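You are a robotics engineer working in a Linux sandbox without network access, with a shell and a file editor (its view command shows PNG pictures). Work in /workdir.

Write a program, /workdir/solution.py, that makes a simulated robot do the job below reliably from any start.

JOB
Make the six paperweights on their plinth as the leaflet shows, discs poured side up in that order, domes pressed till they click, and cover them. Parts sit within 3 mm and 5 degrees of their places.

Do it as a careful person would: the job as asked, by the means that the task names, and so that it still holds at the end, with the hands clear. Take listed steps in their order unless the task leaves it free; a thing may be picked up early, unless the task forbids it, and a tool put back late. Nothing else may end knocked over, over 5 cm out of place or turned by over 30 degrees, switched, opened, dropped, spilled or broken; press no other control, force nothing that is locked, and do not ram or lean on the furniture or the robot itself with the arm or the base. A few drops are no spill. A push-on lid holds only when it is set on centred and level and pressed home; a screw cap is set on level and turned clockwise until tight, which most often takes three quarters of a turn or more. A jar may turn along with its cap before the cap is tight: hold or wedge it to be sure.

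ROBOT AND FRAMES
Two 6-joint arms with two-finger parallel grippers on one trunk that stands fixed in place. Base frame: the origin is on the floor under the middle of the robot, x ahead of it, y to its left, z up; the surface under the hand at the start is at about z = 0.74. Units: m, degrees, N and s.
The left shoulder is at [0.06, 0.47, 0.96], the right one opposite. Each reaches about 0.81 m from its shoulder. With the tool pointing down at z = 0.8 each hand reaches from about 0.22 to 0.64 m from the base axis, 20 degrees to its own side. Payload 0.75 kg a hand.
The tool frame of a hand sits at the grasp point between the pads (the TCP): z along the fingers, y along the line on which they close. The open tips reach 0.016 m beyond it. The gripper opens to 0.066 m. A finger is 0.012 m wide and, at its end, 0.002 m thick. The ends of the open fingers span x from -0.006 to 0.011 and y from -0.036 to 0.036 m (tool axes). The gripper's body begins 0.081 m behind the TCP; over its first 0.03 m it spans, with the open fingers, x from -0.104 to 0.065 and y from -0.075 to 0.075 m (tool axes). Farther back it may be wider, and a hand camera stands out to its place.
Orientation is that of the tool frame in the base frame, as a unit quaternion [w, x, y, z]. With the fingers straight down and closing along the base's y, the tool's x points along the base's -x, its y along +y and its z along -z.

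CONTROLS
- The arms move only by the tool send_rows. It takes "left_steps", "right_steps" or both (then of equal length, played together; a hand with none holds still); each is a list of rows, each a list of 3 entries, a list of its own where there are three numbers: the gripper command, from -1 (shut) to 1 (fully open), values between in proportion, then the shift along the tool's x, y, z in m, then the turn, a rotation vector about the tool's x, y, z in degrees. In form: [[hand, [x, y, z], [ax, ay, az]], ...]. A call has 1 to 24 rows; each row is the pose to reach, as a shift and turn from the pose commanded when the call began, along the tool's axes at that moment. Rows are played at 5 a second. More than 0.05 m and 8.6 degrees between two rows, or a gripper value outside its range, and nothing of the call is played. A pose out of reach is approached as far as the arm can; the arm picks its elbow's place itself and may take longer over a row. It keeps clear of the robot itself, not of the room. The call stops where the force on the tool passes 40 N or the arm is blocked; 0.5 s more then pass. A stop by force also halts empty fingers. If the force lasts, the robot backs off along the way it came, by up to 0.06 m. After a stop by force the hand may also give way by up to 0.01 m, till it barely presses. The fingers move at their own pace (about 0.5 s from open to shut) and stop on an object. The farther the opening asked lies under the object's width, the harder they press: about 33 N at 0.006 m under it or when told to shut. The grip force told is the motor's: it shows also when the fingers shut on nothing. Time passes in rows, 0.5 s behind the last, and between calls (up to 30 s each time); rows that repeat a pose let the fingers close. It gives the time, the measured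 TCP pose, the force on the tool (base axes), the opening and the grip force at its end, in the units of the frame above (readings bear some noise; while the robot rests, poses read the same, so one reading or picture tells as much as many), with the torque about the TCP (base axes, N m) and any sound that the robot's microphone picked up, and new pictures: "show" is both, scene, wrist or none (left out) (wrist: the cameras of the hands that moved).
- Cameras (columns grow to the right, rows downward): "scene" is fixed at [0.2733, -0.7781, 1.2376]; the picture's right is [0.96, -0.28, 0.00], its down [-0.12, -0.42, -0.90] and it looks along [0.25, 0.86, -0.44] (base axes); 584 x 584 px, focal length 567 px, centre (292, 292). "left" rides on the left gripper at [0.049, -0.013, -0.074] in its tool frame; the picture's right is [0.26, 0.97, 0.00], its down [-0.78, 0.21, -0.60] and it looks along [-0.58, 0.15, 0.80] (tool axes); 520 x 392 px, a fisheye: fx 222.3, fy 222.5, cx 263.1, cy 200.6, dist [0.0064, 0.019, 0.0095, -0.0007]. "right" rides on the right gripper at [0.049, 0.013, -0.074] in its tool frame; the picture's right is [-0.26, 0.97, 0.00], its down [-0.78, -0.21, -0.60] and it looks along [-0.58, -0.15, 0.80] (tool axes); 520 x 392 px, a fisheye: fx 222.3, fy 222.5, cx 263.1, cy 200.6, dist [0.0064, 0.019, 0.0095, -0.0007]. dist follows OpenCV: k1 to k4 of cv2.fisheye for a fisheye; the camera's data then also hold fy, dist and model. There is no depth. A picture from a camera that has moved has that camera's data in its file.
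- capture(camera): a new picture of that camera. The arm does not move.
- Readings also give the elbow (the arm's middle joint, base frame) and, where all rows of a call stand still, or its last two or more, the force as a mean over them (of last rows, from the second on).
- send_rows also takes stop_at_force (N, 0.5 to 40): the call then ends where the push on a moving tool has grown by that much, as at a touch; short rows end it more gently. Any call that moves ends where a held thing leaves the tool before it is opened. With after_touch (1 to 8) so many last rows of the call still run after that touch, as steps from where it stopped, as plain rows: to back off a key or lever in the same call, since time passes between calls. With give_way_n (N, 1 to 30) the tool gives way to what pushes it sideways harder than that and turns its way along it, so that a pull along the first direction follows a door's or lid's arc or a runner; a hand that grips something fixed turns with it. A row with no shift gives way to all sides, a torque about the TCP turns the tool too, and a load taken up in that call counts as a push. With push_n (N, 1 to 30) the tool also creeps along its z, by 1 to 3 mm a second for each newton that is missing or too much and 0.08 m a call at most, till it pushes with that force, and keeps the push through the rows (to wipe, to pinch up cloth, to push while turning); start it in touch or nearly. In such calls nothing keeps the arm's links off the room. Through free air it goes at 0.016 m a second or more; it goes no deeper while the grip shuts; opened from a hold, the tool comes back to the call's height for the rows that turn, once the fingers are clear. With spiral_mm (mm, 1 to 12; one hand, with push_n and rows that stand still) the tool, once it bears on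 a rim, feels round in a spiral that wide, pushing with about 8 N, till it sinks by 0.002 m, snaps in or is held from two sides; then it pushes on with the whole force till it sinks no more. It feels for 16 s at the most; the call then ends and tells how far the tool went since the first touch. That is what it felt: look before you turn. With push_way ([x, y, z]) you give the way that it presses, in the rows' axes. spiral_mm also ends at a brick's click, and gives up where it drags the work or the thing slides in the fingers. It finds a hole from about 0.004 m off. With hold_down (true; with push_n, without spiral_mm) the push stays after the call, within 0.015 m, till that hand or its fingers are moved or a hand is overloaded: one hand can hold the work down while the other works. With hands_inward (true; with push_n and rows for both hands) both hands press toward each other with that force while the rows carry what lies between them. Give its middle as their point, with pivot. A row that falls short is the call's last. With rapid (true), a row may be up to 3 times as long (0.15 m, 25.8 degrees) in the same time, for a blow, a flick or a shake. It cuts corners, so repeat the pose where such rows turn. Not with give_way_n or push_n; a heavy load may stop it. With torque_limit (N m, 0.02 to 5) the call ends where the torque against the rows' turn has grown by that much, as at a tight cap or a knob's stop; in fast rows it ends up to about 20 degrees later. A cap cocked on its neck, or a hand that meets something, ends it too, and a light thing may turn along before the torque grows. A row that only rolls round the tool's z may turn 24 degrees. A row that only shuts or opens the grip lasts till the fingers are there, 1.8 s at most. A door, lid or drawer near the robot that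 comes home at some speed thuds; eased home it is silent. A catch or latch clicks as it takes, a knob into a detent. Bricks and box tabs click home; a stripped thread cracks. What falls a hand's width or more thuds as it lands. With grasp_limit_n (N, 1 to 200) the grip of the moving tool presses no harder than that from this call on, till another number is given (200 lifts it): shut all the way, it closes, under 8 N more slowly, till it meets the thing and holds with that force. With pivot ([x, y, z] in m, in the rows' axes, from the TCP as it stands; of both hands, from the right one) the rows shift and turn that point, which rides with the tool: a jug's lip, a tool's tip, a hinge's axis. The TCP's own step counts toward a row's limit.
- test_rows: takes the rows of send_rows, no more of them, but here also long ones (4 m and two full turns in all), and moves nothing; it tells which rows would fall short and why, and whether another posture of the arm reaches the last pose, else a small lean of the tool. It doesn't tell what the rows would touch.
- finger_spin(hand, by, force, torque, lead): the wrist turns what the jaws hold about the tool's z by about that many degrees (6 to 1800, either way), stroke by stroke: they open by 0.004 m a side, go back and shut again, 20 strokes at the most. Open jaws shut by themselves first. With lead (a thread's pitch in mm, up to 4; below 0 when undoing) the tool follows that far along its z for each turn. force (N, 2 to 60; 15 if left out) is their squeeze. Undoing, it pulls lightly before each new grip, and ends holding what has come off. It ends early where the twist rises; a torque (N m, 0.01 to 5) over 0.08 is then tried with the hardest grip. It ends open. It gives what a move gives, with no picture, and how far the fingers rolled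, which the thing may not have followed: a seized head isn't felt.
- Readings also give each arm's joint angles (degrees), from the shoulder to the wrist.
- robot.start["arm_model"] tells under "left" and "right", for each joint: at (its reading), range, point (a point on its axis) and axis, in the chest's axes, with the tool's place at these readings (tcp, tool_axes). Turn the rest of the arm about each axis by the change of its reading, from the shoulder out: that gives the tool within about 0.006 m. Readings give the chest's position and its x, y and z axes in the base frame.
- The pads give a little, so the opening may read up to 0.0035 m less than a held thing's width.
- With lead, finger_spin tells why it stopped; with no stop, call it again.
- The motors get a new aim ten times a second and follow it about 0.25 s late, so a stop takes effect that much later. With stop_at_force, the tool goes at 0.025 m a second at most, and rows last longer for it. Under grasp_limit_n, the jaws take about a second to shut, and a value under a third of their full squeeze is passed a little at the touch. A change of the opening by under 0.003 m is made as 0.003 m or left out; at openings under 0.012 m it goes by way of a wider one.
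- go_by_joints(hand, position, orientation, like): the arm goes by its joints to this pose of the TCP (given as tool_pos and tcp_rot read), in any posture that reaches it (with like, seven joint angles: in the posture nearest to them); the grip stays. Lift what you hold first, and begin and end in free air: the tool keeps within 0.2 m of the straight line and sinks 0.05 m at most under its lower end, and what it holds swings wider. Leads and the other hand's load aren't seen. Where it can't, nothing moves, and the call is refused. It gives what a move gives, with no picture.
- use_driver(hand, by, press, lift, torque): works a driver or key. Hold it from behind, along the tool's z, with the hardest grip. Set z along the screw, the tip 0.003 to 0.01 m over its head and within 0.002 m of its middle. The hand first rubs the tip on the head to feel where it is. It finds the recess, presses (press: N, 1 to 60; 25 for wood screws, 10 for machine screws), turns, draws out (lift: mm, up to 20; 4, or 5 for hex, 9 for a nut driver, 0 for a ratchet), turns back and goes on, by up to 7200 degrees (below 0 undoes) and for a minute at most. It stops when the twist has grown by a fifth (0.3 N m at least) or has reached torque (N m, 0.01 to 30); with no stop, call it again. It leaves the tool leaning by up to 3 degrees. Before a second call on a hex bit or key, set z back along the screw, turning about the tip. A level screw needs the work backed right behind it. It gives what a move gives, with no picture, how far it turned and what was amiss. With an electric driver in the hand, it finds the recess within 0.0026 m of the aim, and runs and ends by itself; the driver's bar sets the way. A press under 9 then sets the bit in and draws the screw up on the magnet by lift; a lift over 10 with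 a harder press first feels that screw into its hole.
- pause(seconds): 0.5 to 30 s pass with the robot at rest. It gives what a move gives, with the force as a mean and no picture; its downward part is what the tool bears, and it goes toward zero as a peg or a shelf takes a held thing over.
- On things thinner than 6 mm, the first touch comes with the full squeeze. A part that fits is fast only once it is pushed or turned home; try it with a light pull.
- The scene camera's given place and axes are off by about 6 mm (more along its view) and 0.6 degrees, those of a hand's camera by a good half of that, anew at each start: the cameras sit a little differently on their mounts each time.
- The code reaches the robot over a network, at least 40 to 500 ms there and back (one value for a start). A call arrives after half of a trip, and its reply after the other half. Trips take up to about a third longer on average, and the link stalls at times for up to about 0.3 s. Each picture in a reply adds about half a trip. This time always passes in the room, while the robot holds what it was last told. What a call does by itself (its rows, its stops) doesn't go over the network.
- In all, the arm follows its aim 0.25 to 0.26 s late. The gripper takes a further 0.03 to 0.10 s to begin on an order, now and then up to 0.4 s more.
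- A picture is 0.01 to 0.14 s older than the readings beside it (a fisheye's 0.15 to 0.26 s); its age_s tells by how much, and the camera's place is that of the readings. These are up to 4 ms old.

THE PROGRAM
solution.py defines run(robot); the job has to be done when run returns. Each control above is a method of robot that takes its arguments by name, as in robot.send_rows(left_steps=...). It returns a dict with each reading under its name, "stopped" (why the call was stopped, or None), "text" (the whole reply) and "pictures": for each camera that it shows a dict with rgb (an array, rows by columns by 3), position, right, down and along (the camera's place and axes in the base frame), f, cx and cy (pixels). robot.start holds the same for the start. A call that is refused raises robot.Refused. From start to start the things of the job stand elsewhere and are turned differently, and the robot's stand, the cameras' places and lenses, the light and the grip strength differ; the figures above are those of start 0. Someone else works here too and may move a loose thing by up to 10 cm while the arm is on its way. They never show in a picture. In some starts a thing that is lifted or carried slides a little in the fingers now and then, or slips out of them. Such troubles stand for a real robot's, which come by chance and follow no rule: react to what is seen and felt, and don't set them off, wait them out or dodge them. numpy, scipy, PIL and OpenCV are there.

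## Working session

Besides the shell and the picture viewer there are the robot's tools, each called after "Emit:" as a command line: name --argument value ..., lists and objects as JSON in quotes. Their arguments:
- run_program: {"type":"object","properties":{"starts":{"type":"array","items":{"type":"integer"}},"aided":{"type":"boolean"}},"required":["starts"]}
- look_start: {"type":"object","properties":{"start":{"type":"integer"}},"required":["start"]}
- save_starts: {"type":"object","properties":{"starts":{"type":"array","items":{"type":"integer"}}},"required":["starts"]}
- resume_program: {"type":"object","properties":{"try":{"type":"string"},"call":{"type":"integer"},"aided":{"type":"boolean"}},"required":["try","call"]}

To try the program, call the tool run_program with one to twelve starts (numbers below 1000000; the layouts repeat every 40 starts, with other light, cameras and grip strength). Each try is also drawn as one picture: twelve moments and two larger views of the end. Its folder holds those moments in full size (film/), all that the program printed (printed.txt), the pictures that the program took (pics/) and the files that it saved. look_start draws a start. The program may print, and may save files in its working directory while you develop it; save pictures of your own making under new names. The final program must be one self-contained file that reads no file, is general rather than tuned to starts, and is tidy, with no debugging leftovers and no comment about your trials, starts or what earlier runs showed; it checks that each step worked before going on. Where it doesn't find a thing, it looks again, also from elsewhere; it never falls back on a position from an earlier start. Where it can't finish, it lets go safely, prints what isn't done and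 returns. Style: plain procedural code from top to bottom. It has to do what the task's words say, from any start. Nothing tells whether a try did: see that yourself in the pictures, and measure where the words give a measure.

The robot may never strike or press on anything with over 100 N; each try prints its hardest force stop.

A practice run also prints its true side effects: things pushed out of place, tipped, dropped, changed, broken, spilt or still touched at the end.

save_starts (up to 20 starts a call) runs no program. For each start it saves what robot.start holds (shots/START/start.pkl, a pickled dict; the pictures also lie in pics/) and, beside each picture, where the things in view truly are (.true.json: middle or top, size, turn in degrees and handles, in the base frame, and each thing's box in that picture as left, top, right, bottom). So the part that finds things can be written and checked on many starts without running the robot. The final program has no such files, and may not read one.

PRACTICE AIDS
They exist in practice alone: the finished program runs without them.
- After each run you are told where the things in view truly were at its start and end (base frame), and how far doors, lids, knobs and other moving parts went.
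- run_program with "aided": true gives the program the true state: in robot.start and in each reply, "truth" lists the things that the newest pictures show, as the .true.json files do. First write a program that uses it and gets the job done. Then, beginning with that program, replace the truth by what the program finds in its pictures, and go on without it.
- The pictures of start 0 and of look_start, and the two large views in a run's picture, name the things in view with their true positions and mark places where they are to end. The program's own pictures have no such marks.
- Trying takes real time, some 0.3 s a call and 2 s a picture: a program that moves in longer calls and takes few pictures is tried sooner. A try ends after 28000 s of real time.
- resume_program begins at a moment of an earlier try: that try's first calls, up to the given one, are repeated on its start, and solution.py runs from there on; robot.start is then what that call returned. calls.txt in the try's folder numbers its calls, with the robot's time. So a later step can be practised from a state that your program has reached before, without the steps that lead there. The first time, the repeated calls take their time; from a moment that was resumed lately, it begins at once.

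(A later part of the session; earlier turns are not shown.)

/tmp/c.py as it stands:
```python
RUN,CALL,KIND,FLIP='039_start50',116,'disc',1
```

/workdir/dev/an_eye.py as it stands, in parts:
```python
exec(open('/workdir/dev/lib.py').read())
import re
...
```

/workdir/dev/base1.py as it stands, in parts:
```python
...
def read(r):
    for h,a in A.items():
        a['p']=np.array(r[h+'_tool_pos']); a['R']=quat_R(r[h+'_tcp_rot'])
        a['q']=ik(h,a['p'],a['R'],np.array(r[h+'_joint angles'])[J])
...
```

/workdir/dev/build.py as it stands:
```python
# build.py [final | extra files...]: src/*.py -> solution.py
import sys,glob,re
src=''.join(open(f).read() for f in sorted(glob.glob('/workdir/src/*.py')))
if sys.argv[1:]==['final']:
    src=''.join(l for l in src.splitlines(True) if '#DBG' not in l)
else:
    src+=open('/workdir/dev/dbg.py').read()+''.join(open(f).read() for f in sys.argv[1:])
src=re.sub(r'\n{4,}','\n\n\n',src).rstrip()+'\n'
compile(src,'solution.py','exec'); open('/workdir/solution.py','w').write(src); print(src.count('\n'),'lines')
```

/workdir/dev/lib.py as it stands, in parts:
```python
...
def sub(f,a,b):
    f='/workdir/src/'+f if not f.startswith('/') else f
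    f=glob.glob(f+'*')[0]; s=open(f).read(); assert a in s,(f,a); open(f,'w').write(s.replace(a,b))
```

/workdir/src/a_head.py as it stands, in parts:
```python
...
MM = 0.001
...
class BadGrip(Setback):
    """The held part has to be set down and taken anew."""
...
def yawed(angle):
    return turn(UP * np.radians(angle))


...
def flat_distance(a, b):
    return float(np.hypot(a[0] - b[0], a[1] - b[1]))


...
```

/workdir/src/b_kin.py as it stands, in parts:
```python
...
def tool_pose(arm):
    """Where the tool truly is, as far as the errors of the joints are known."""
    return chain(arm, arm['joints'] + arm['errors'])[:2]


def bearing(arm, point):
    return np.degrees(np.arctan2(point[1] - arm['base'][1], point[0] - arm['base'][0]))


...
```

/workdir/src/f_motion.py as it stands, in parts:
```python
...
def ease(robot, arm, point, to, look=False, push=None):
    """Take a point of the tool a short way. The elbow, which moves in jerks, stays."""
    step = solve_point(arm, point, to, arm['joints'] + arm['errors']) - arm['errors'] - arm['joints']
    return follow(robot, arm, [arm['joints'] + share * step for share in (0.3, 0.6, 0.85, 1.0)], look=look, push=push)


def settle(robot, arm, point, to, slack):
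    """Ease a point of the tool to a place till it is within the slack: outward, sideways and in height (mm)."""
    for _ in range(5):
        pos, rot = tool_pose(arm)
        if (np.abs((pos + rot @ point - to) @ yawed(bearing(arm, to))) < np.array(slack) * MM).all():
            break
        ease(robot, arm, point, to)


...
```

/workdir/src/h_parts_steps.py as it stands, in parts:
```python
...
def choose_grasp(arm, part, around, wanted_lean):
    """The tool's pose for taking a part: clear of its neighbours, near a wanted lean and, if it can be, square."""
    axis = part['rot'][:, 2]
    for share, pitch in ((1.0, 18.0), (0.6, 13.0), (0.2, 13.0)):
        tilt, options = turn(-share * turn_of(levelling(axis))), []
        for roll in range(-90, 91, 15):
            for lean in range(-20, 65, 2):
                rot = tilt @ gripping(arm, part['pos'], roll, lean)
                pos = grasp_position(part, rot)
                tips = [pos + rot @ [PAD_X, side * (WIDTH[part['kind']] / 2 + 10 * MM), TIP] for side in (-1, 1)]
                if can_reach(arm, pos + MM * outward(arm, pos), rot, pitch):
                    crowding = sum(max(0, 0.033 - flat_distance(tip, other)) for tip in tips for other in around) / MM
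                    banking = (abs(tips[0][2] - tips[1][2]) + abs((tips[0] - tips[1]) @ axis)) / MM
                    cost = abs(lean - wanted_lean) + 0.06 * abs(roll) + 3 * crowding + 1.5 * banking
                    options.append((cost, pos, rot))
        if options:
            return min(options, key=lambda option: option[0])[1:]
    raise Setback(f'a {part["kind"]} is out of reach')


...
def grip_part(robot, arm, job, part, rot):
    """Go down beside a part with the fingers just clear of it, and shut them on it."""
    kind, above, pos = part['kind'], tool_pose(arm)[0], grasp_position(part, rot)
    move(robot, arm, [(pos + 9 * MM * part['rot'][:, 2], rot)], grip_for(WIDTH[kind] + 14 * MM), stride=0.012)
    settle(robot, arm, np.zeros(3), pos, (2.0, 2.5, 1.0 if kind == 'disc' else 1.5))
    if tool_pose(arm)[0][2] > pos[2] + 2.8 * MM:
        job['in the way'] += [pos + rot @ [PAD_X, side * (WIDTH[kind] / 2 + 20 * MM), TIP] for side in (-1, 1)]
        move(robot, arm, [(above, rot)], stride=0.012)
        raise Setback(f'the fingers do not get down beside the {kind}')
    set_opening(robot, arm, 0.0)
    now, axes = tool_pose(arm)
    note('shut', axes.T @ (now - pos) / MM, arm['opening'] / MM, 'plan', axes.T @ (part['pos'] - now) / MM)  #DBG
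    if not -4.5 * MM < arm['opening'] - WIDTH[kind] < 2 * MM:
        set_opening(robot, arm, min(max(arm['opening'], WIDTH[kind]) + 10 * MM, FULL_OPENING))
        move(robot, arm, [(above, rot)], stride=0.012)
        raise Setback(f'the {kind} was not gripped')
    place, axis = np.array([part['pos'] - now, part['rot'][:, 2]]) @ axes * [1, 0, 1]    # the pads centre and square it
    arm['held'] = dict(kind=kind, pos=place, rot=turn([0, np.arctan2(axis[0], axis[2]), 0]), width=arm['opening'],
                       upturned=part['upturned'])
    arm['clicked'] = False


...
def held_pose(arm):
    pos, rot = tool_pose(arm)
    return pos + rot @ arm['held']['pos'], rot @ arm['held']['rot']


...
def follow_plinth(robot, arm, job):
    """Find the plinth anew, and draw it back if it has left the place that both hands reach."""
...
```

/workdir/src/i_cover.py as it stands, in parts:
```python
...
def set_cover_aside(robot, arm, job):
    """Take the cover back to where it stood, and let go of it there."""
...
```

```bash
cd /workdir; cat src/i_cover.py src/j_run.py src/g_plinth_steps.py
```

```text
# ---------------------------------------------------------------- step 5: the cover

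def fit_walls(view, pos, rot, spread, tries=12000):
    """Fit the cover's upper edges, faint steps in tint and shade. Its pose counts from under the knob."""
    edges = np.vstack([box_edges(COVER_HALF, COVER_HEIGHT - KNOB_Z, (70, 48)),
                       box_edges(COVER_HALF - COVER_WALL, COVER_HEIGHT - COVER_WALL - KNOB_Z, (24, 16))])
    image = np.dstack([70 * warmth(view['image']), 40 * np.log(view['image'].mean(2) + 8)]).astype(np.float32)
    return fit_edges(view, lambda *_: edges, pos, rot, spread, image, faint=0.6, tries=tries)


def measure_cover(robot, arm, pos, yaws):
    """Look down on the standing cover, and fit its knob and then its walls, trying each of the yaws."""
    view = look_at(robot, arm, pos, 0.16, lean=3.0, ahead=11.0)
    knob = measure_part(view, 'knob', pos, np.eye(3), 3 * MM * unit(pos - view['pos']))
    for tilt, tries in ((1.5, 6000), (8, 40000)):
        spread = spread_of([tilt, tilt, 4], [0.5, 0.5, 0.5])
        fits = [fit_walls(view, knob['pos'], yawed(yaw), spread, tries) for yaw in yaws]
        walls = max(fits, key=lambda fit: fit['quality'] * (fit['count'] > 50))
        if walls['quality'] > 0.45:
            break
    note('cover', knob['name'], knob['quality'], knob['pos'] / MM, knob.get('tone'), yaw_of(walls['rot']), tilt_of(walls['rot']), walls['count'], [f['quality'] for f in fits])  #DBG
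    keep('fit', fits=[walls, knob])  #DBG
    if not is_clear(knob) or walls['quality'] < 0.4:
        raise Setback('the cover is not where it was seen')
    return dict(knob, pos=(knob['pos'] + walls['pos']) / 2, rot=walls['rot'], walls=walls['quality']), view


def sight_cover(robot, arm, reply):
    """Measure how the cover hangs in the fingers. Gives the picture."""
    view = view_of(robot, arm, reply)
    pos, rot = view['tool_pos'], view['tool_rot']
    knob = fit_part(view, 'knob', *held_pose(arm), spread_of([0, 0, 0], [1.5, 0.6, 1.5], rot), masked=False)
    walls = fit_walls(view, knob['pos'], knob['rot'], spread_of([0.7, 1.5, 1.0], [0.3, 0.3, 0.3], rot))
    if walls['quality'] < 0.45:
        walls = fit_walls(view, knob['pos'], knob['rot'], spread_of([3, 7, 5], [0.3, 0.3, 0.3], rot), tries=40000)
    note('   hangs', knob['quality'], walls['quality'], walls['count'], rot.T @ (knob['pos'] - pos) / MM, np.degrees(turn_of(knob['rot'].T @ walls['rot'])))  #DBG
    DBG['cover'] = [walls, knob]  #DBG
    keep('fit', fits=DBG['cover'])  #DBG
    arm['held'].update(pos=rot.T @ (knob['pos'] - pos), rot=rot.T @ (walls if walls['quality'] > 0.4 else knob)['rot'])
    return view


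def holding_pose(arm, pos, rot):
    """The tool's pose that puts what it holds at a pose."""
    axes = rot @ arm['held']['rot'].T
    return pos - axes @ arm['held']['pos'], axes


def cover_seat(arm, yaw):
    """The pose that the cover has on the plinth's ledge, in the turn nearer to a yaw."""
    pos, rot = arm['plinth']
    return pos + (KNOB_Z - LEDGE_DEPTH) * rot[:, 2], facing(rot, yaw)


def is_over_plate(arm, pos, rot, height):
    """Whether the cover's walls go round the plate, with no corner more than a height over the ledge."""
    seat, axes = cover_seat(arm, yaw_of(rot))
    corners = np.array([np.r_[(COVER_HALF - COVER_WALL) * (x, y), -KNOB_Z] for x in (-1, 1) for y in (-1, 1)])
    feet = (corners @ rot.T + pos - seat) @ axes
    note('   misfit', axes.T @ (pos - seat) / MM, np.degrees(turn_of(axes.T @ rot)), (PLATE_HALF - np.abs(feet[:, :2])).max() / MM, (feet[:, 2] + KNOB_Z) / MM)  #DBG
    return (PLATE_HALF - np.abs(feet[:, :2])).max() < 1.5 * MM and feet[:, 2].max() + KNOB_Z < height


def is_covered(view, arm, job, cover):
    """Whether a picture shows the standing cover down on the ledge. It counts as level unless a tilt fits better."""
    refit_plinth(view, arm, job['made'])
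    keep('fit', fits=[DBG['plinth']])  #DBG
    level = fit_walls(view, *cover_seat(arm, yaw_of(cover['rot'])), spread_of([0.2, 0.2, 0.6], [1.2, 1.2, 0.5]))
    note('level', level['quality'], cover['walls'])  #DBG
    rot = level['rot'] if level['quality'] > cover['walls'] - 0.04 else cover['rot']
    return is_over_plate(arm, cover['pos'], rot, 3.5 * MM)


def draw_cover_nearer(robot, arm, job):
    """Set the cover down a little nearer, where the hand can take it with less lean."""
    pos, rot = held_pose(arm)
    job['last seen'] = pos - 0.042 * unit(np.array([1.0, 0, 0]) + 0.5 * outward(arm, pos))
    move(robot, arm, [holding_pose(arm, place + 0.008 * UP, rot) for place in (pos, job['last seen'])], stride=0.012)
    ease(robot, arm, arm['held']['pos'], job['last seen'] - 2 * MM * UP, push=-COVER_WEIGHT * UP)
    let_go(robot, arm)


def set_cover_aside(robot, arm, job):
    """Take the cover back to where it stood, and let go of it there."""
    pos, rot = held_pose(arm)
    home, axes = job['cover stood']
    high = PLATE_Z + KNOB_Z + 0.046
    axes = facing(axes, yaw_of(rot) + bearing(arm, home) - bearing(arm, pos))
    move(robot, arm, [holding_pose(arm, at_height(pos, high), rot), holding_pose(arm, at_height(home, high), axes),
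                      holding_pose(arm, home + 0.008 * UP, axes)], stride=0.02)
    ease(robot, arm, arm['held']['pos'], home - 2 * MM * UP, push=-COVER_WEIGHT * UP)
    job['last seen'] = home
    let_go(robot, arm)


def carry_cover(robot, arm, job):
    """Lift the cover, draw it in, and take it over the plinth, keeping it level."""
    pos, rot = held_pose(arm)
    seat, axes = cover_seat(arm, yaw_of(rot) + bearing(arm, arm['plinth'][0]) - bearing(arm, pos))
    if flat_distance(pos, seat) < 8 * MM and abs(yaw_of(rot.T @ axes)) < 4:
        return
    high, rot = seat[2] + 0.056, levelling(rot[:, 2]) @ rot
    inside = at_height(pos, high) - max(0.0, flat_distance(pos, arm['base']) - 0.6) * outward(arm, pos)
    rise = high if flat_distance(pos, seat) < 0.3 else min(high, pos[2] + 0.018)
    lifted, tool = holding_pose(arm, at_height(pos, rise), rot)
    move(robot, arm, [(within_reach(arm, lifted, tool), tool), holding_pose(arm, inside, rot)], stride=0.015)
    reply = move(robot, arm, [holding_pose(arm, at_height(seat, high), axes)], look=True, stride=0.02)
    sight_cover_seat(robot, arm, job, reply)


def sight_cover_seat(robot, arm, job, reply):
    """Measure the held cover and the plinth under it in one picture. Gives the cover's seat."""
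    refit_plinth(sight_cover(robot, arm, reply), arm, job['made'])
    keep('fit', fits=DBG['cover'] + [DBG['plinth']])  #DBG
    return cover_seat(arm, yaw_of(held_pose(arm)[1]))


def lower_cover(robot, arm, job):
    """Line the cover up just over the plate and lower it; slide it to and fro if a wall comes to rest on the plate."""
    seat, axes = cover_seat(arm, yaw_of(held_pose(arm)[1]))
    for _ in range(4):
        for _ in range(4):
            above = holding_pose(arm, seat + (LEDGE_DEPTH + 8 * MM) * UP, axes)
            seat, axes = sight_cover_seat(robot, arm, job, move(robot, arm, [above], look=True, stride=0.008))
            twist = np.degrees(turn_of(axes.T @ held_pose(arm)[1]))
            note('twist', twist, (held_pose(arm)[0] - seat) @ yawed(bearing(arm, seat)) / MM)  #DBG
            if abs(twist[2]) < 0.35 and np.hypot(*twist[:2]) < 1.0 and flat_distance(held_pose(arm)[0], seat) < 4 * MM:
                break
        foot = arm['held']['pos'] - KNOB_Z * arm['held']['rot'][:, 2]
        settle(robot, arm, foot, seat - KNOB_Z * axes[:, 2] + (LEDGE_DEPTH + 4.5 * MM) * UP, (0.9, 0.6, 2.0))
        way, beyond = outward(arm, seat), 0.7 * MM
        for _ in range(3):
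            to = seat - KNOB_Z * axes[:, 2] + (LEDGE_DEPTH - 5 * MM) * UP - beyond * way
            seat, axes = sight_cover_seat(robot, arm, job, ease(robot, arm, foot, to, look=True, push=0 * UP))
            pos, rot = held_pose(arm)
            beyond = np.clip((pos - KNOB_Z * rot[:, 2] - seat + KNOB_Z * axes[:, 2]) @ way, -2 * MM, 2 * MM)
            if is_over_plate(arm, pos, rot, LEDGE_DEPTH - 1.5 * MM):
                to = seat - KNOB_Z * axes[:, 2] - 2 * MM * UP - 0.7 * MM * way
                ease(robot, arm, foot, to, push=-COVER_WEIGHT * UP)
                note('down', (held_pose(arm)[0] - seat) / MM)  #DBG
                return


def add_cover(robot, arm, job):
    """Set the cover on the plinth's ledge, and take it up again as long as it does not sit there."""
    job['mistaken'], job['in the way'], trouble, cover, drawn = [], [], None, None, False
    for _ in range(8):
        note('===== cover')  #DBG
        try:
            if isinstance(trouble, PlinthMoved):
                follow_plinth(robot, arm, job)
            trouble = None
            if not arm['held']:
                if cover is None:
                    knob = find_part(robot, arm, job, 'knob', 'knob')
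                    job['mistaken'].append(knob['pos'])
                    cover = measure_cover(robot, arm, knob['pos'], range(0, 180, 10))[0]
                    job['mistaken'].pop()
                knob, rot, cover = dict(cover, rot=np.eye(3)), cover['rot'], None
                take(robot, arm, job, knob, 0)
                arm['held']['rot'] = tool_pose(arm)[1].T @ rot
                if 'cover stood' not in job or flat_distance(held_pose(arm)[0], arm['plinth'][0]) > 0.25:
                    job['cover stood'] = held_pose(arm)
                if attitude(arm, *tool_pose(arm))[1] > 25 and not drawn:
                    draw_cover_nearer(robot, arm, job)
                    drawn = True
                    continue
                sight_cover(robot, arm, dict(pictures={}))
            carry_cover(robot, arm, job)
            lower_cover(robot, arm, job)
            job['last seen'], rot = held_pose(arm)
            let_go(robot, arm)
            cover, view = measure_cover(robot, arm, job['last seen'], [yaw_of(rot)])
            if is_covered(view, arm, job, cover):
                return
        except Setback as setback:
            note('SETBACK', setback)  #DBG
            trouble = setback
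            if isinstance(setback, Slipped):
                job['last seen'] = tool_pose(arm)[0]
    raise Failed('the cover does not sit on the plinth')


# ---------------------------------------------------------------- the job

def persist(step, *arguments):
    """Do a step, and do it anew after a setback."""
    for _ in range(3):
        try:
            return step(*arguments)
        except Setback as setback:
            note('SETBACK', setback)  #DBG
            trouble = setback
    raise Failed(str(trouble))


def withdraw(robot, arm, job):
    """Set down what the hand still holds, and take the hand clear of the work."""
    if arm['held'] and arm['held']['kind'] == 'knob':
        set_cover_aside(robot, arm, job)
    elif arm['held']:
        put_aside(robot, arm, job)
    park(robot, arm)


def run(robot):
    arms = {name: make_arm(robot.start, name) for name in ('left', 'right')}
    job = dict(arms=arms, stand=0, made={}, feet={})
    parts = [(kind, colour) for kind in ('setting', 'disc', 'dome') for colour in PLACES]
    try:
        persist(bring_plinth, robot, job)
        for kind, colour in parts:
            arm = arms['right' if kind == 'disc' else 'left']
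            add_part(robot, arm, job, kind, colour)
            if all(kind in job['made'].get(other, []) for other in PLACES):
                persist(park, robot, arm)
        keep('state', job=job, kind='cover', colour='', call=DBG['call'])  #DBG
        add_cover(robot, arms['right'], job)
    except (Failed, robot.Refused) as reason:
        missing = [f'{colour} {kind}' for kind, colour in parts if kind not in job['made'].get(colour, [])]
        print(f'Stopped: {reason}. Not done: {", ".join(missing + ["cover"])}.')
    for arm in arms.values():
        try:
            persist(withdraw, robot, arm, job)
        except (Failed, robot.Refused) as reason:
            print(f'The {arm["name"]} hand is not clear: {reason}.')

# ---------------------------------------------------------------- step 1: the plinth

def find_plinth(robot, arm, job):
    """Look for the plinth, first where it was last seen, then all over the table's middle."""
    spots = [job['plinth'][0]] if 'plinth' in job else []
    spots += [np.array([x, y, PLATE_Z]) for x, y in ((0.52, 0.02), (0.42, 0.0), (0.56, 0.1), (0.56, -0.1), (0.34, 0.0))]
    for spot in spots:
        view = look_at(robot, arm, spot, 0.31, lean=12.0)
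        if not arm['sightings']:
            if not calibrate_eye(arm, view):
                continue
            view = view_of(robot, arm, view['reply'])
        fit = search_plinth(view, yaw_of(job['plinth'][1]) if 'plinth' in job else -90.0, job['made'])
        if fit:
            job['stand'] += 1
            record_sighting(arm, view, fit, job['stand'])
            job['plinth'] = calibrate_joints(arm)
            return
    raise Failed('the plinth was not found')


def sight_plinth(robot, arm, job, viewpoints):
    """Look at the plinth from several sides, to learn its place and the errors of the arm's joints."""
    for distance, lean, roll in viewpoints:
        pos, rot = job['plinth']
        view = look_at(robot, arm, pos, distance, lean, roll, ahead=12.0)
        fit = fit_plinth(view, pos, rot, spread_of([2, 2, 2], [5, 5, 5]), job['made'])
        note('sight', fit['quality'], fit['count'], (fit['pos'] - pos) / MM)  #DBG
        if fit['quality'] > 0.45 and fit['count'] > 80 and flat_distance(fit['pos'], pos) < 0.02:
            record_sighting(arm, view, fit, job['stand'])
            job['plinth'] = calibrate_joints(arm)
        else:
            find_plinth(robot, arm, job)


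def choose_pinch(arm, pos, rot):
    """The tool's pose and the width for a pinch of the plate, nearly upright and in line with the pull, or None."""
    options = []
    for centre, yaw, width in BRIDGES:
        tip = pos + rot @ np.r_[centre, 0] * MM - UP * RECESS_DEPTH
        roll = wrapped(yaw_of(rot) + yaw - bearing(arm, tip), 180)
        for lean in range(0, 53, 2):
            axes = gripping(arm, tip, roll, lean)
            tcp = tip - axes @ [PAD_X + min(0.15 * lean, 5.0) * MM, 0, TIP]
            if can_reach(arm, tcp + 0.004 * outward(arm, tcp), axes, 14.0):
                cost = lean + 0.05 * abs(roll) + 0.2 * abs(tip[1] - pos[1]) / MM - 2 * width
                options.append((cost, tcp, axes, width * MM))
                break
    return min(options, key=lambda option: option[0])[1:] if options else None


def drag_path(shift, lean):
    """Steps that make up a shift of the plinth: straight back from between the boards, and sideways at the last.

    A hand that leans far draws it only part of the way.
    """
    if lean > 9:
        shift = np.array([max(shift[0], -0.1 if lean < 36 else -0.06), 0, 0])
    corner = np.array([min(0.0, shift[0] + 0.06), 0, 0])
    return [step for a, b in ((0 * UP, corner), (corner, shift))
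            for step in np.linspace(a, b, int(np.ceil(flat_distance(a, b) / 0.028)) + 1)[1:]]


def drag_plinth(robot, arm, job, goal):
    """Pinch the plinth and slide it toward a goal, with as much pull as keeps the hand on its path."""
    pos, rot = job['plinth']
    tcp, axes, width = choose_pinch(arm, pos, rot)
    above = within_reach(arm, tcp + UP * 0.03, axes)
    view = view_of(robot, arm, travel(robot, arm, above, axes, 1.0, look=True, height=0.86))
    fit = fit_plinth(view, pos, rot, spread_of([1, 1, 1], [3, 3, 2]), job['made'])
    note('pinch', fit['quality'], fit['count'], (fit['pos'] - pos) / MM, attitude(arm, tcp, axes), width)  #DBG
    if fit['quality'] < 0.4:
        return
    tcp = fit['pos'] + fit['rot'] @ rot.T @ (tcp - pos)
    move(robot, arm, [(tcp + UP * 0.012, axes)], grip_for(width + 0.024))
    move(robot, arm, [(tcp, axes)], stride=0.006, push=-2 * UP)
    set_opening(robot, arm, 0.0)
    start, pull = tool_pose(arm)[0], 4.5
    path = drag_path(at_height(goal - pos[:2], 0), tilt_of(-axes))
    for to in start + np.array(path + path[-1:]).reshape(-1, 3):
        if abs(arm['opening'] - width) < 6 * MM and flat_distance(to, tool_pose(arm)[0]) > 8 * MM:
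            way = unit(at_height(to - tool_pose(arm)[0], 0))
            move(robot, arm, [(to, axes)], stride=0.012, push=pull * way + UP)
            pull = float(np.clip(pull + 0.15 * (to - tool_pose(arm)[0]) @ way / MM, 0, 10))
            note('drag', (tool_pose(arm)[0] - start) / MM, pull, arm['opening'])  #DBG
    if arm['opening'] > width - 6 * MM:
        follow(robot, arm, [arm['joints']] * 3, push=0 * UP)
        set_opening(robot, arm, width + 0.018)
    now, axes = tool_pose(arm)
    job['plinth'] = (pos + at_height(now - start, 0), rot)
    move(robot, arm, [(within_reach(arm, now + UP * 0.04, axes), axes)], push=0 * UP)


def plinth_goal(pos, rot):
    """Where both hands reach all of the plinth: wholly on the table, and its recesses clear of the robot's stand."""
    on_table = TABLE_FROM + np.abs(rot[0, :2]) @ PLINTH_HALF
    off_stand = STAND_CLEARS + max((rot @ slot_centre(colour))[0] for colour in PLACES)
    return np.array([max(on_table, off_stand), np.clip(pos[1], -0.008, 0.012)])


def bring_plinth(robot, job):
    """Draw the plinth to the middle of the table's near side and calibrate both arms on it."""
    arm, other = job['arms']['left'], job['arms']['right']
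    park(robot, other)
    find_plinth(robot, arm, job)
    change = job['plinth'][0][1] < -0.015
    for attempt in range(10):
        if change:
            arm, other = other, arm
            park(robot, other)
            find_plinth(robot, arm, job)
        if len(arm['sightings']) < 3:
            sight_plinth(robot, arm, job, [(0.21, 0, 40), (0.21, 0, -40)])
        pos, rot = job['plinth']
        if flat_distance(pos, plinth_goal(pos, rot)) < 0.012 + 0.0016 * attempt:
            break
        change = choose_pinch(arm, pos, rot) is None
        if not change:
            drag_plinth(robot, arm, job, plinth_goal(pos, rot))
            find_plinth(robot, arm, job)
    else:
        raise Failed('the plinth could not be drawn within reach')
    job['plinth'] = (pos, rot if job['made'] else facing(rot, -90.0))
    job['stand'] += 1
    for hand in (arm, other):
        if hand is other:
            find_plinth(robot, hand, job)
        sight_plinth(robot, hand, job, [(0.19, 0, 55), (0.15, 0, 0), (0.19, 0, -55)])
        hand['plinth'] = job['plinth']
        park(robot, hand)
```

```bash
cd /workdir; sed -n 707,830p runs/051_start87/log.txt | cut -c1-220
```

```text
c389 v125 shut [0.02 -1.05 -0.23] 21.1 plan [5.58 0.95 16.4]
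c389 v126    hangs 0.436 0.646 82 [5.77 -0.29 14.8] [-0.69 -0.14 -0.45]
c390 v126    miss [0.06 0.48 -0.22 0.45 0.09 -0.12] [0.09 1.84 -2.76]
c391 v126 DRIFT [-0.10 -12.4 25.4 -3.14 -11.9 -4.91]
c391 v126    miss [-0.10 -12.4 25.4 -3.14 -11.9 -4.91] [-3.01 -1.08 -1.09]
c391 v127    hangs 0.398 0.681 81 [6.10 -0.08 14.7] [-0.16 -0.51 -0.13]
c391 v127    plinth 0.591 94 [-2.92 4.92 0.59] tilt 0.531
c391 v127 ANCHOR right [0.02 0.32 -0.90 0.03 0.57 0.10]
c393 v127 DRIFT [-1.98 -1.37 -0.18 -0.00 2.14 -1.69]
c393 v127    miss [-1.98 -1.37 -0.18 -0.00 2.14 -1.69] [-2.93 -18.2 16.3]
c393 v128    hangs 0.432 0.679 79 [4.97 -0.43 14.6] [-3.97 4.64 3.83]
c393 v128    plinth 0.701 104 [0.01 -0.77 0.12] tilt 0.868
c393 v128 twist [-3.21 5.06 5.90] [-59.6 -19.6 28.6]
c393 v128 ANCHOR right [-0.08 0.08 -0.00 0.01 -0.10 -0.06]
c395 v128 DRIFT [-1.36 -3.02 3.53 -0.51 -1.10 -2.60]
c395 v128    miss [-1.36 -3.02 3.53 -0.51 -1.10 -2.60] [-0.23 -12.2 11.7]
c395 v129    hangs 0.389 0.702 87 [4.88 -0.75 15.1] [1.54 10.2 5.64]
c395 v129    plinth 0.7 95 [-0.37 0.12 0.14] tilt 1.1
c395 v129 twist [1.50 12.2 8.96] [-70.0 -16.6 22.2]
c395 v129 ANCHOR REFUSED
c396 v129 DRIFT [-0.31 -4.47 6.06 -1.64 -4.17 -4.46]
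c396 v129    miss [-0.31 -4.47 6.06 -1.64 -4.17 -4.46] [3.07 -3.48 8.26]
c396 v130    hangs 0.41 0.643 108 [5.33 -0.57 14.7] [2.33 4.74 1.05]
c396 v130    plinth 0.758 84 [-0.25 0.30 0.60] tilt 1.5
c396 v130 twist [1.46 10.0 8.21] [-83.2 -12.5 17.2]
c397 v130 DRIFT [-0.34 -4.92 9.21 -2.19 -5.13 -4.99]
c397 v130    miss [-0.34 -4.92 9.21 -2.19 -5.13 -4.99] [-4.22 -2.59 -0.05]
c397 v131    hangs 0.383 0.631 110 [5.62 -0.44 13.7] [-0.15 0.76 -0.18]
c397 v131    plinth 0.77 73 [-0.35 -0.30 0.43] tilt 1.6
c397 v131 twist [-0.26 4.82 8.49] [-99.4 -13.1 9.67]
c398 v131 DRIFT [-0.25 -6.97 2.46 1.29 -5.36 1.57]
c398 v131    miss [-0.25 -6.97 2.46 1.29 -5.36 1.57] [22.1 -0.00 51.3]
c398 v131 ANCHOR right [0.07 5.82 -12.9 0.99 6.10 3.71]
c400 v131    miss [-0.23 -0.81 0.58 0.30 0.65 0.13] [-2.30 -1.05 6.26]
c401 v131    miss [-0.14 -0.18 -0.54 0.05 1.54 0.08] [-2.69 -1.24 5.74]
c402 v131    miss [-0.18 -0.50 0.12 0.03 1.03 -0.00] [-2.74 -1.47 5.35]
c403 v131    miss [-0.19 -0.40 -0.04 0.10 1.14 0.06] [-2.67 -1.44 5.30]
c404 v131    miss [-0.19 -1.19 -0.31 0.13 1.85 0.14] [-2.29 -1.71 14.5]
c404 v132    hangs 0.312 0.539 77 [5.34 -0.49 15.5] [2.51 -8.80 -2.42]
c404 v132    plinth 0.618 116 [2.96 0.02 -1.84] tilt 1.3
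c404 v132    misfit [28.6 11.0 14.2] [-7.93 14.6 -2.84] 17.7 [50.7 31.7 1.45 -17.5]
c405 v132    miss [-0.07 -1.24 -0.38 0.37 2.92 0.39] [-5.26 0.27 16.8]
c405 v133    hangs 0.395 0.536 78 [4.64 -0.29 16.0] [-0.09 0.04 0.33]
c405 v133    plinth 0.618 116 [0.08 0.37 0.20] tilt 1.2
c405 v133    misfit [29.2 11.3 14.1] [-8.13 14.3 -3.10] 18.7 [50.4 30.9 2.14 -17.4]
c406 v133 REPLY stopped in row 5 (right hand): the force on the tool passed its limit at 40 N (the readings are from after the stop); the commanded pose is now the measured one (stopped in row 5 (right hand): the force o
c406 v133    miss [0.01 -1.68 0.48 0.08 2.52 -0.00] [-6.28 0.47 16.5]
c406 v134    hangs 0.407 0.525 76 [4.73 -0.26 15.8] [0.04 0.11 0.42]
c406 v134    plinth 0.623 116 [-0.38 -0.24 0.06] tilt 1.2
c406 v134    misfit [29.0 11.6 14.2] [-8.12 14.3 -2.85] 18.3 [50.4 31.0 2.16 -17.2]
c407 v134 DRIFT [1.34 -5.77 7.28 1.61 -9.57 -2.75]
c407 v134    miss [1.34 -5.77 7.28 1.61 -9.57 -2.75] [23.2 20.7 11.4]
c407 v135    hangs 0.417 0.719 82 [5.72 -0.36 13.3] [-3.46 1.52 5.88]
c407 v135    plinth 0.676 86 [-2.59 -0.10 -3.23] tilt 1.2
c407 v135 twist [-7.94 9.56 8.79] [-44.2 12.4 24.6]
c408 v135 DRIFT [0.20 -8.56 6.01 -0.62 -11.5 -3.35]
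c408 v135    miss [0.20 -8.56 6.01 -0.62 -11.5 -3.35] [34.5 3.97 34.3]
c408 v136    hangs 0.376 0.652 85 [6.02 0.21 13.4] [1.20 -6.40 -0.75]
c408 v136    plinth 0.673 113 [2.37 1.07 3.29] tilt 1.2
c408 v136 twist [-5.24 7.34 1.04] [-34.7 -0.97 41.1]
c408 v136 ANCHOR right [-0.06 5.60 -8.22 0.55 9.56 -0.00]
c410 v136 DRIFT [-0.22 -1.81 2.08 1.19 -0.76 -3.14]
c410 v136    miss [-0.22 -1.81 2.08 1.19 -0.76 -3.14] [0.37 1.86 8.90]
c410 v137    hangs 0.279 0.253 82 [5.06 0.21 12.1] [2.96 -0.36 -2.30]
c410 v137    plinth 0.763 89 [-0.93 -0.39 0.61] tilt 1.3
c410 v137 twist [-1.76 1.48 4.74] [-57.9 -0.59 21.2]
c411 v137 DRIFT [0.20 -9.98 18.6 -1.69 -8.63 -7.10]
c411 v137    miss [0.20 -9.98 18.6 -1.69 -8.63 -7.10] [0.93 5.17 7.82]
c411 v138    hangs 0.272 0.221 66 [4.99 0.31 12.1] [4.73 0.99 -2.38]
c411 v138    plinth 0.758 93 [0.29 0.13 -0.04] tilt 1.3
c411 v138 twist [-1.28 2.10 4.15] [-53.4 2.94 19.1]
c412 v138 DRIFT [0.09 -9.61 -0.41 0.27 -8.06 2.52]
c412 v138    miss [0.09 -9.61 -0.41 0.27 -8.06 2.52] [41.4 -1.58 91.2]
c412 v138 ANCHOR right [-0.05 0.21 -2.11 0.13 0.38 0.68]
c414 v138    miss [-0.24 -1.10 1.30 0.24 -0.35 -1.10] [-0.41 -1.28 4.93]
c415 v138    miss [-0.17 0.32 -1.00 0.09 -0.23 0.08] [3.20 -1.77 1.04]
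c416 v138 DRIFT [-0.17 1.11 -2.55 0.28 0.86 0.41]
c416 v138    miss [-0.17 1.11 -2.55 0.28 0.86 0.41] [2.49 -1.60 1.38]
c417 v138 DRIFT [-0.38 -1.61 2.84 0.31 -1.28 -1.22]
c417 v138    miss [-0.38 -1.61 2.84 0.31 -1.28 -1.22] [-0.62 -1.91 2.58]
c418 v138    miss [0.14 -0.31 -1.15 -0.19 -0.25 2.45] [4.91 0.04 7.09]
c418 v139    hangs 0.344 0.409 76 [3.94 0.24 10.5] [3.05 -8.98 -3.18]
c418 v139    plinth 0.636 129 [1.30 -0.36 -0.64] tilt 1.2
c418 v139    misfit [8.01 3.32 13.2] [-4.08 2.10 -7.03] 13.0 [21.5 11.8 15.1 5.35]
c419 v139    miss [0.04 -1.04 0.56 -0.02 -0.45 0.16] [2.02 0.18 6.92]
c419 v140    hangs 0.464 0.475 76 [4.59 0.03 9.04] [0.42 0.20 -0.28]
c419 v140    plinth 0.617 126 [-0.00 -0.00 -0.26] tilt 1.2
c419 v140    misfit [6.64 2.83 13.6] [-3.57 2.43 -7.67] 13.2 [21.9 13.3 14.3 5.70]
c420 v140    miss [0.07 -0.94 0.31 -0.08 -0.20 -0.09] [1.70 0.23 7.20]
c420 v141    hangs 0.466 0.475 76 [4.67 0.01 8.89] [0.26 0.05 0.31]
c420 v141    plinth 0.617 126 [0.01 -0.03 0.13] tilt 1.3
c420 v141    misfit [6.64 2.89 13.6] [-3.30 2.33 -7.32] 12.2 [21.5 13.5 14.1 6.13]
c421 v141    miss [-0.49 1.25 -1.22 0.89 -0.21 -0.01] [2.09 -2.07 -5.79]
c421 v142    hangs 0.323 0.677 59 [5.12 -0.08 10.4] [-8.87 4.68 -1.46]
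c421 v142    plinth 0.617 127 [-0.82 -0.28 0.46] tilt 1.3
c421 v142 twist [-8.78 5.24 -0.92] [-28.5 -2.40 6.28]
c422 v142    miss [0.76 -0.73 1.41 1.00 -0.42 -1.00] [-0.90 9.80 1.81]
c422 v143    hangs 0.273 0.281 58 [6.00 0.13 9.73] [-4.01 7.25 3.08]
c422 v143    plinth 0.194 91 [-2.59 -1.61 -0.22] tilt 1.4
c422 v143 SETBACK the plinth is not where it was seen
c422 v143 ===== cover
c424 v143    miss [-0.22 1.06 -1.17 0.40 0.03 0.53] [2.45 -1.78 -3.94]
c425 v143    miss [-0.28 -0.10 -0.22 0.52 0.54 -0.31] [-0.09 -1.32 3.45]
c427 v143    miss [0.21 0.66 -1.31 -1.05 0.98 0.58] [-0.80 0.01 -1.99]
c428 v143    miss [0.05 -0.04 -0.03 -0.44 0.41 -0.26] [-1.61 -0.20 -0.26]
c428 v143 ANCHOR right [-0.03 -0.06 0.04 -0.01 -0.00 0.03]
c430 v143    miss [0.25 1.17 -0.99 -0.08 0.76 0.12] [1.63 1.97 -5.38]
c430 v144 search ((0.459 193 17.8) (0.711 239 20.4) (0.438 212 1.8) (0.482 142 2.3))
c430 v144 joints right [-0.58 0.77 -0.58 -1.34 0.80] [341.5 -5.13 -160.1] rms [0.27 0.29 0.26 0.37 0.33]
c431 v144    miss [0.00 0.23 0.51 0.07 -0.38 -0.04] [-0.13 0.25 -5.04]
c431 v145 survey knob ((knob [624.7 -264.8 805.5] 0.689))
c432 v145    miss [0.04 -0.09 0.55 -0.31 -0.99 0.15] [1.36 -0.62 -1.63]
c432 v146 cover knob 0.746 [624.8 -265.1 805.0] [0.83 0.95] 81.5 0.488 226 (0.246 0.181 0.194 0.197 0.21 0.203 0.243 0.658 0.655 0.656 0.231 0.215 0.206 0.211 0.204 0.204 0.193 0.242)
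c433 v146    miss [0.08 0.30 -0.00 -0.01 -0.06 -0.05] [-0.38 0.71 -3.07]
c433 v147 hover knob  0.609 93 [-0.42 -0.41 1.56] [624.4 -265.4 806.9] tilt 0.548 (-75.5 8.5) 0.192
c434 v147    miss [0.13 0.25 0.22 0.13 -0.18 -0.28] [-0.98 1.62 -3.98]
c435 v147    miss [0.05 0.40 -0.02 -0.11 0.02 0.27] [-0.88 -0.01 -3.82]
c436 v147    miss [-0.10 0.19 -0.18 -0.07 -0.09 -0.21] [0.62 -1.10 -0.93]
c437 v147 shut [-1.01 0.50 0.62] 21.1 plan [6.63 -0.46 15.5]
c437 v148    hangs 0.493 0.618 90 [6.69 -0.02 14.6] [-1.05 1.95 0.83]
c438 v148    miss [-0.02 -0.32 0.33 -0.49 -0.15 0.53] [0.19 -1.63 2.50]
c439 v148    miss [0.09 0.32 -0.79 0.27 0.01 0.14] [4.07 1.18 1.99]
c439 v149    hangs 0.493 0.645 91 [6.44 -0.13 15.4] [0.58 -0.64 -0.14]
c439 v149    plinth 0.656 129 [2.19 -1.39 0.50] tilt 0.409
```

```bash
cd /workdir; cat dev/dbg.py dev/res.py dev/exp17.py; sed -n 370,430p runs/051_start87/calls.txt | cut -c1-200
```

```text
import pickle, os, time
np.set_printoptions(precision=2, suppress=True, linewidth=220)
DBG = dict(log=open('log.txt', 'w'), views=open('views.pkl', 'wb'), n=0, call=0, truth=[], tag='')
def fmt(x):
    if isinstance(x, (float, np.floating)): return '%.3g' % x if abs(x) < 1 else '%.1f' % x
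    if isinstance(x, (tuple, list)): return '(' + ' '.join(fmt(y) for y in x) + ')'
    if isinstance(x, np.ndarray) and x.ndim == 1: return '[' + ' '.join('%.2f' % y if abs(y) < 10 else '%.1f' % y for y in x) + ']'
    return str(x)
def note(*a): print('c%d v%d' % (DBG['call'], DBG['n'] - 1), *[fmt(x) for x in a], file=DBG['log'], flush=True)
def trace(arm, reply):
    DBG['call'] += 1
    DBG['truth'] = reply.get('truth', DBG['truth'])
    extra = [l for l in reply['text'].split('\n') if not l.strip().startswith(('left', 'right', 'chest', 'clock', 'stops so far')) and l.strip() and 'picture' not in l and len(l) < 300]
    if reply['stopped'] or extra: note('REPLY', reply['stopped'], extra, reply[arm['name'] + '_contact_force'])
def keep_view(arm, view, picture, reply):
    if DBG.get('last') is picture: DBG['n'] -= 1
    DBG['last'] = picture
    light = {k: v for k, v in arm.items() if k not in ('backdrop', 'sightings')}
    pic = dict(picture, rgb=cv2.imencode('.png', picture['rgb'])[1])
    pickle.dump(dict(n=DBG['n'], call=DBG['call'], arm=light, picture=pic, truth=reply.get('truth'), clock=reply.get('clock')), DBG['views']); DBG['views'].flush()
    DBG['n'] += 1
def keep(tag, **things):
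    pickle.dump(dict(tag=tag, n=DBG['n'] - 1, **things), DBG['views']); DBG['views'].flush()
def resume(robot,name,call):
    with open('/workdir/runs/%s/views.pkl'%name,'rb') as f:
        while True:
            e=pickle.load(f)
            if e.get('tag')=='state' and e['call']==call: break
    DBG['call']=call; job=e['job']
    if 'arms' not in job: job['arms']=e['arms']
    for a in job['arms'].values(): read_arm(a,robot.start); a.setdefault('clicked',False)
    if 'feet' not in job: job['feet']={c:at_height(m['setting'],0) for c,m in job['made'].items()}; job['made']={c:list(m) for c,m in job['made'].items()}
    return job
def run(robot):
    job=resume(robot,RUN,CALL); arm=job['arms']['right']
    try:
        add_cover(robot,arm,job)
    except (Failed,Setback) as e: print('FAILED',e)
    park(robot,arm)
370 877.4 s send_rows
371 878.8 s send_rows
372 884.6 s send_rows
373 885.7 s send_rows
374 889.9 s send_rows
375 893.4 s send_rows
376 896.4 s send_rows
377 898.4 s send_rows
378 900.1 s send_rows
379 901.7 s send_rows
380 903.4 s send_rows
381 905.1 s send_rows
382 906.8 s send_rows
383 908.6 s send_rows
384 911.5 s send_rows
385 915.3 s send_rows
386 920.7 s send_rows
387 922.7 s send_rows
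388 924.4 s send_rows
389 925.9 s send_rows
390 926.3 s capture
391 928.8 s send_rows
392 934.6 s send_rows
393 936.0 s go_by_joints
394 939.7 s send_rows
395 941.2 s go_by_joints
396 943.7 s send_rows
397 948.3 s send_rows
398 952.8 s send_rows
399 955.4 s send_rows
400 956.7 s go_by_joints
401 958.4 s send_rows
402 960.1 s send_rows
403 961.8 s send_rows
404 963.5 s send_rows
405 965.6 s send_rows
406 968.1 s send_rows
407 970.2 s send_rows
408 972.4 s send_rows
409 976.2 s send_rows
410 977.8 s go_by_joints
411 980.9 s send_rows
412 984.5 s send_rows
413 987.1 s send_rows
414 988.2 s go_by_joints
415 990.1 s send_rows
416 992.0 s send_rows
417 993.7 s send_rows
418 995.4 s send_rows
419 997.6 s send_rows
420 1000.0 s send_rows
421 1002.3 s send_rows
422 1004.7 s send_rows
423 1007.8 s send_rows
424 1013.8 s send_rows
425 1015.5 s send_rows
426 1017.2 s send_rows
427 1018.7 s send_rows
428 1020.6 s send_rows
429 1022.1 s send_rows
430 1023.2 s go_by_joints
```

```bash
cd /workdir; cat > /tmp/p.py <<'EOF'
exec(open('/workdir/dev/lib.py').read())
sub('f_', '''    """Ease a point of the tool to a place till it is within the slack: outward, sideways and in height (mm)."""
    for _ in range(5):
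        pos, rot = tool_pose(arm)
        if (np.abs((pos + rot @ point - to) @ yawed(bearing(arm, to))) < np.array(slack) * MM).all():''',
'''    """Ease a point of the tool to a place till it is about within a slack: outward, sideways and in height (mm)."""
    for share in (1.0, 1.1, 1.25, 1.4, 1.6):
        pos, rot = tool_pose(arm)
        if (np.abs((pos + rot @ point - to) @ yawed(bearing(arm, to))) < share * np.array(slack) * MM).all():''')
sub('h_', '''    if tool_pose(arm)[0][2] > pos[2] + 2.8 * MM:
        job['in the way']''', '''    if tool_pose(arm)[0][2] > pos[2] + 2.8 * MM:
        ease(robot, arm, np.zeros(3), pos)
    if tool_pose(arm)[0][2] > pos[2] + 2.8 * MM:
        job['in the way']''')
sub('h_', '''    """The tool's pose for taking a part: clear of its neighbours, near a wanted lean and, if it can be, square."""
    axis = part['rot'][:, 2]
''', '''    """The tool's pose for taking a part: clear of its neighbours, near a wanted lean and, if it can be, square.

    The cover's knob is taken without a roll, since a sideways lean could put the plinth out of reach.
    """
    axis, rolls = part['rot'][:, 2], [0] if part['kind'] == 'knob' else range(-90, 91, 15)
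''')
sub('h_', "for roll in range(-90, 91, 15):", "for roll in rolls:")
sub('i_', '''            if abs(twist[2]) < 0.35 and np.hypot(*twist[:2]) < 1.0 and flat_distance(held_pose(arm)[0], seat) < 4 * MM:
                break
''', '''            if abs(twist[2]) < 0.35 and np.hypot(*twist[:2]) < 1.0 and flat_distance(held_pose(arm)[0], seat) < 4 * MM:
                break
        if np.abs(twist).max() > 3.5 or flat_distance(held_pose(arm)[0], seat) > 0.015:
            raise BadGrip('the cover does not line up')
''')
sub('i_', '''                follow_plinth(robot, arm, job)
            trouble = None
''', '''                follow_plinth(robot, arm, job)
            if isinstance(trouble, BadGrip):
                set_cover_aside(robot, arm, job)
            trouble = None
''')
EOF
python3 /tmp/p.py; echo "RUN='051_start87'; CALL=373" > /tmp/c.py; python3 dev/build.py dev/res.py /tmp/c.py dev/exp17.py
grep -h "twist" runs/05[01]*/log.txt runs/04[3-9]*/log.txt | awk '{print}' | wc -l
python3 - <<'EOF'
import glob,re
# last twist line before settle in each run
for f in sorted(glob.glob('/workdir/runs/0[45]*/log.txt')):
    L=[l.strip() for l in open(f) if ' twist ' in l or 'misfit' in l]
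    for a,b in zip(L,L[1:]):
        if 'twist' in a and 'misfit' in b:
            v=[float(x) for x in re.findall(r'-?\d+\.\d+',a)]
            if max(map(abs,v[:3]))>1.5 or (v[3]**2+v[4]**2)**.5>6: print(f.split('/')[-2],a)
EOF
grep -n "^c373\|^373" runs/051_start87/calls.txt; head -3 runs/051_start87/calls.txt
```

```text
1783 lines
46
051_start87 c397 v131 twist [-0.26 4.82 8.49] [-99.4 -13.1 9.67]
051_start87 c411 v138 twist [-1.28 2.10 4.15] [-53.4 2.94 19.1]
373:373 885.7 s send_rows
1 1.0 s go_by_joints
2 4.3 s send_rows
3 5.4 s go_by_joints
```

Emit:
resume_program --try "051_start87" --call 373

```text
start 87: the program ran to its end; ended at 944 s after 23 calls; force stops 0; side effects: none; picture: runs/052_start87/film.png
truly, at the start (base frame, m): slate plinth middle [0.526, 0.005, 0.752], turned 10.0 degrees; metal setting middle [0.432, 0.278, 0.758], turned 128.0 degrees; teal poured disc middle [0.434, -0.318, 0.759], turned -93.0 degrees; metal setting middle [0.429, 0.192, 0.758], turned 74.0 degrees; orange poured disc middle [0.492, -0.32, 0.759], turned -93.0 degrees; metal setting middle [0.525, 0.274, 0.758], turned -90.0 degrees; purple poured disc middle [0.44, -0.194, 0.759], turned -93.0 degrees; metal setting middle [0.549, 0.195, 0.758], turned 122.0 degrees; yellow poured disc middle [0.495, -0.259, 0.759], turned -93.0 degrees; metal setting middle [0.597, 0.274, 0.758], turned -90.0 degrees; blue poured disc middle [0.498, -0.197, 0.759], turned -93.0 degrees; metal setting middle [0.642, 0.211, 0.756], turned -32.0 degrees; pink poured disc middle [0.437, -0.256, 0.759], turned -93.0 degrees; clear cover middle [0.62, -0.264, 0.784], turned -93.0 degrees; glass dome middle [0.434, 0.41, 0.76], turned 81.0 degrees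; glass dome middle [0.453, 0.346, 0.76], turned -90.0 degrees
truly, at the end (base frame, m): slate plinth middle [0.343, 0.007, 0.752], turned 15.0 degrees; metal setting middle [0.271, 0.021, 0.77], turned 91.0 degrees; teal poured disc middle [0.417, -0.007, 0.775], turned -63.0 degrees; metal setting middle [0.334, 0.038, 0.77], turned 53.0 degrees; orange poured disc middle [0.353, -0.025, 0.775], turned -55.0 degrees; metal setting middle [0.399, 0.056, 0.77], turned -125.0 degrees; purple poured disc middle [0.287, -0.043, 0.775], turned -65.0 degrees; metal setting middle [0.287, -0.043, 0.77], turned 86.0 degrees; yellow poured disc middle [0.398, 0.056, 0.775], turned -66.0 degrees; metal setting middle [0.352, -0.025, 0.77], turned -128.0 degrees; blue poured disc middle [0.335, 0.039, 0.775], turned -65.0 degrees; metal setting middle [0.416, -0.007, 0.77], turned -72.0 degrees; pink poured disc middle [0.272, 0.02, 0.775], turned -55.0 degrees; clear cover middle [0.344, 0.009, 0.791], turned 15.0 degrees; glass dome middle [0.271, 0.021, 0.784], turned 23.0 degrees; glass dome middle [0.334, 0.038, 0.784], turned -133.0 degrees
```

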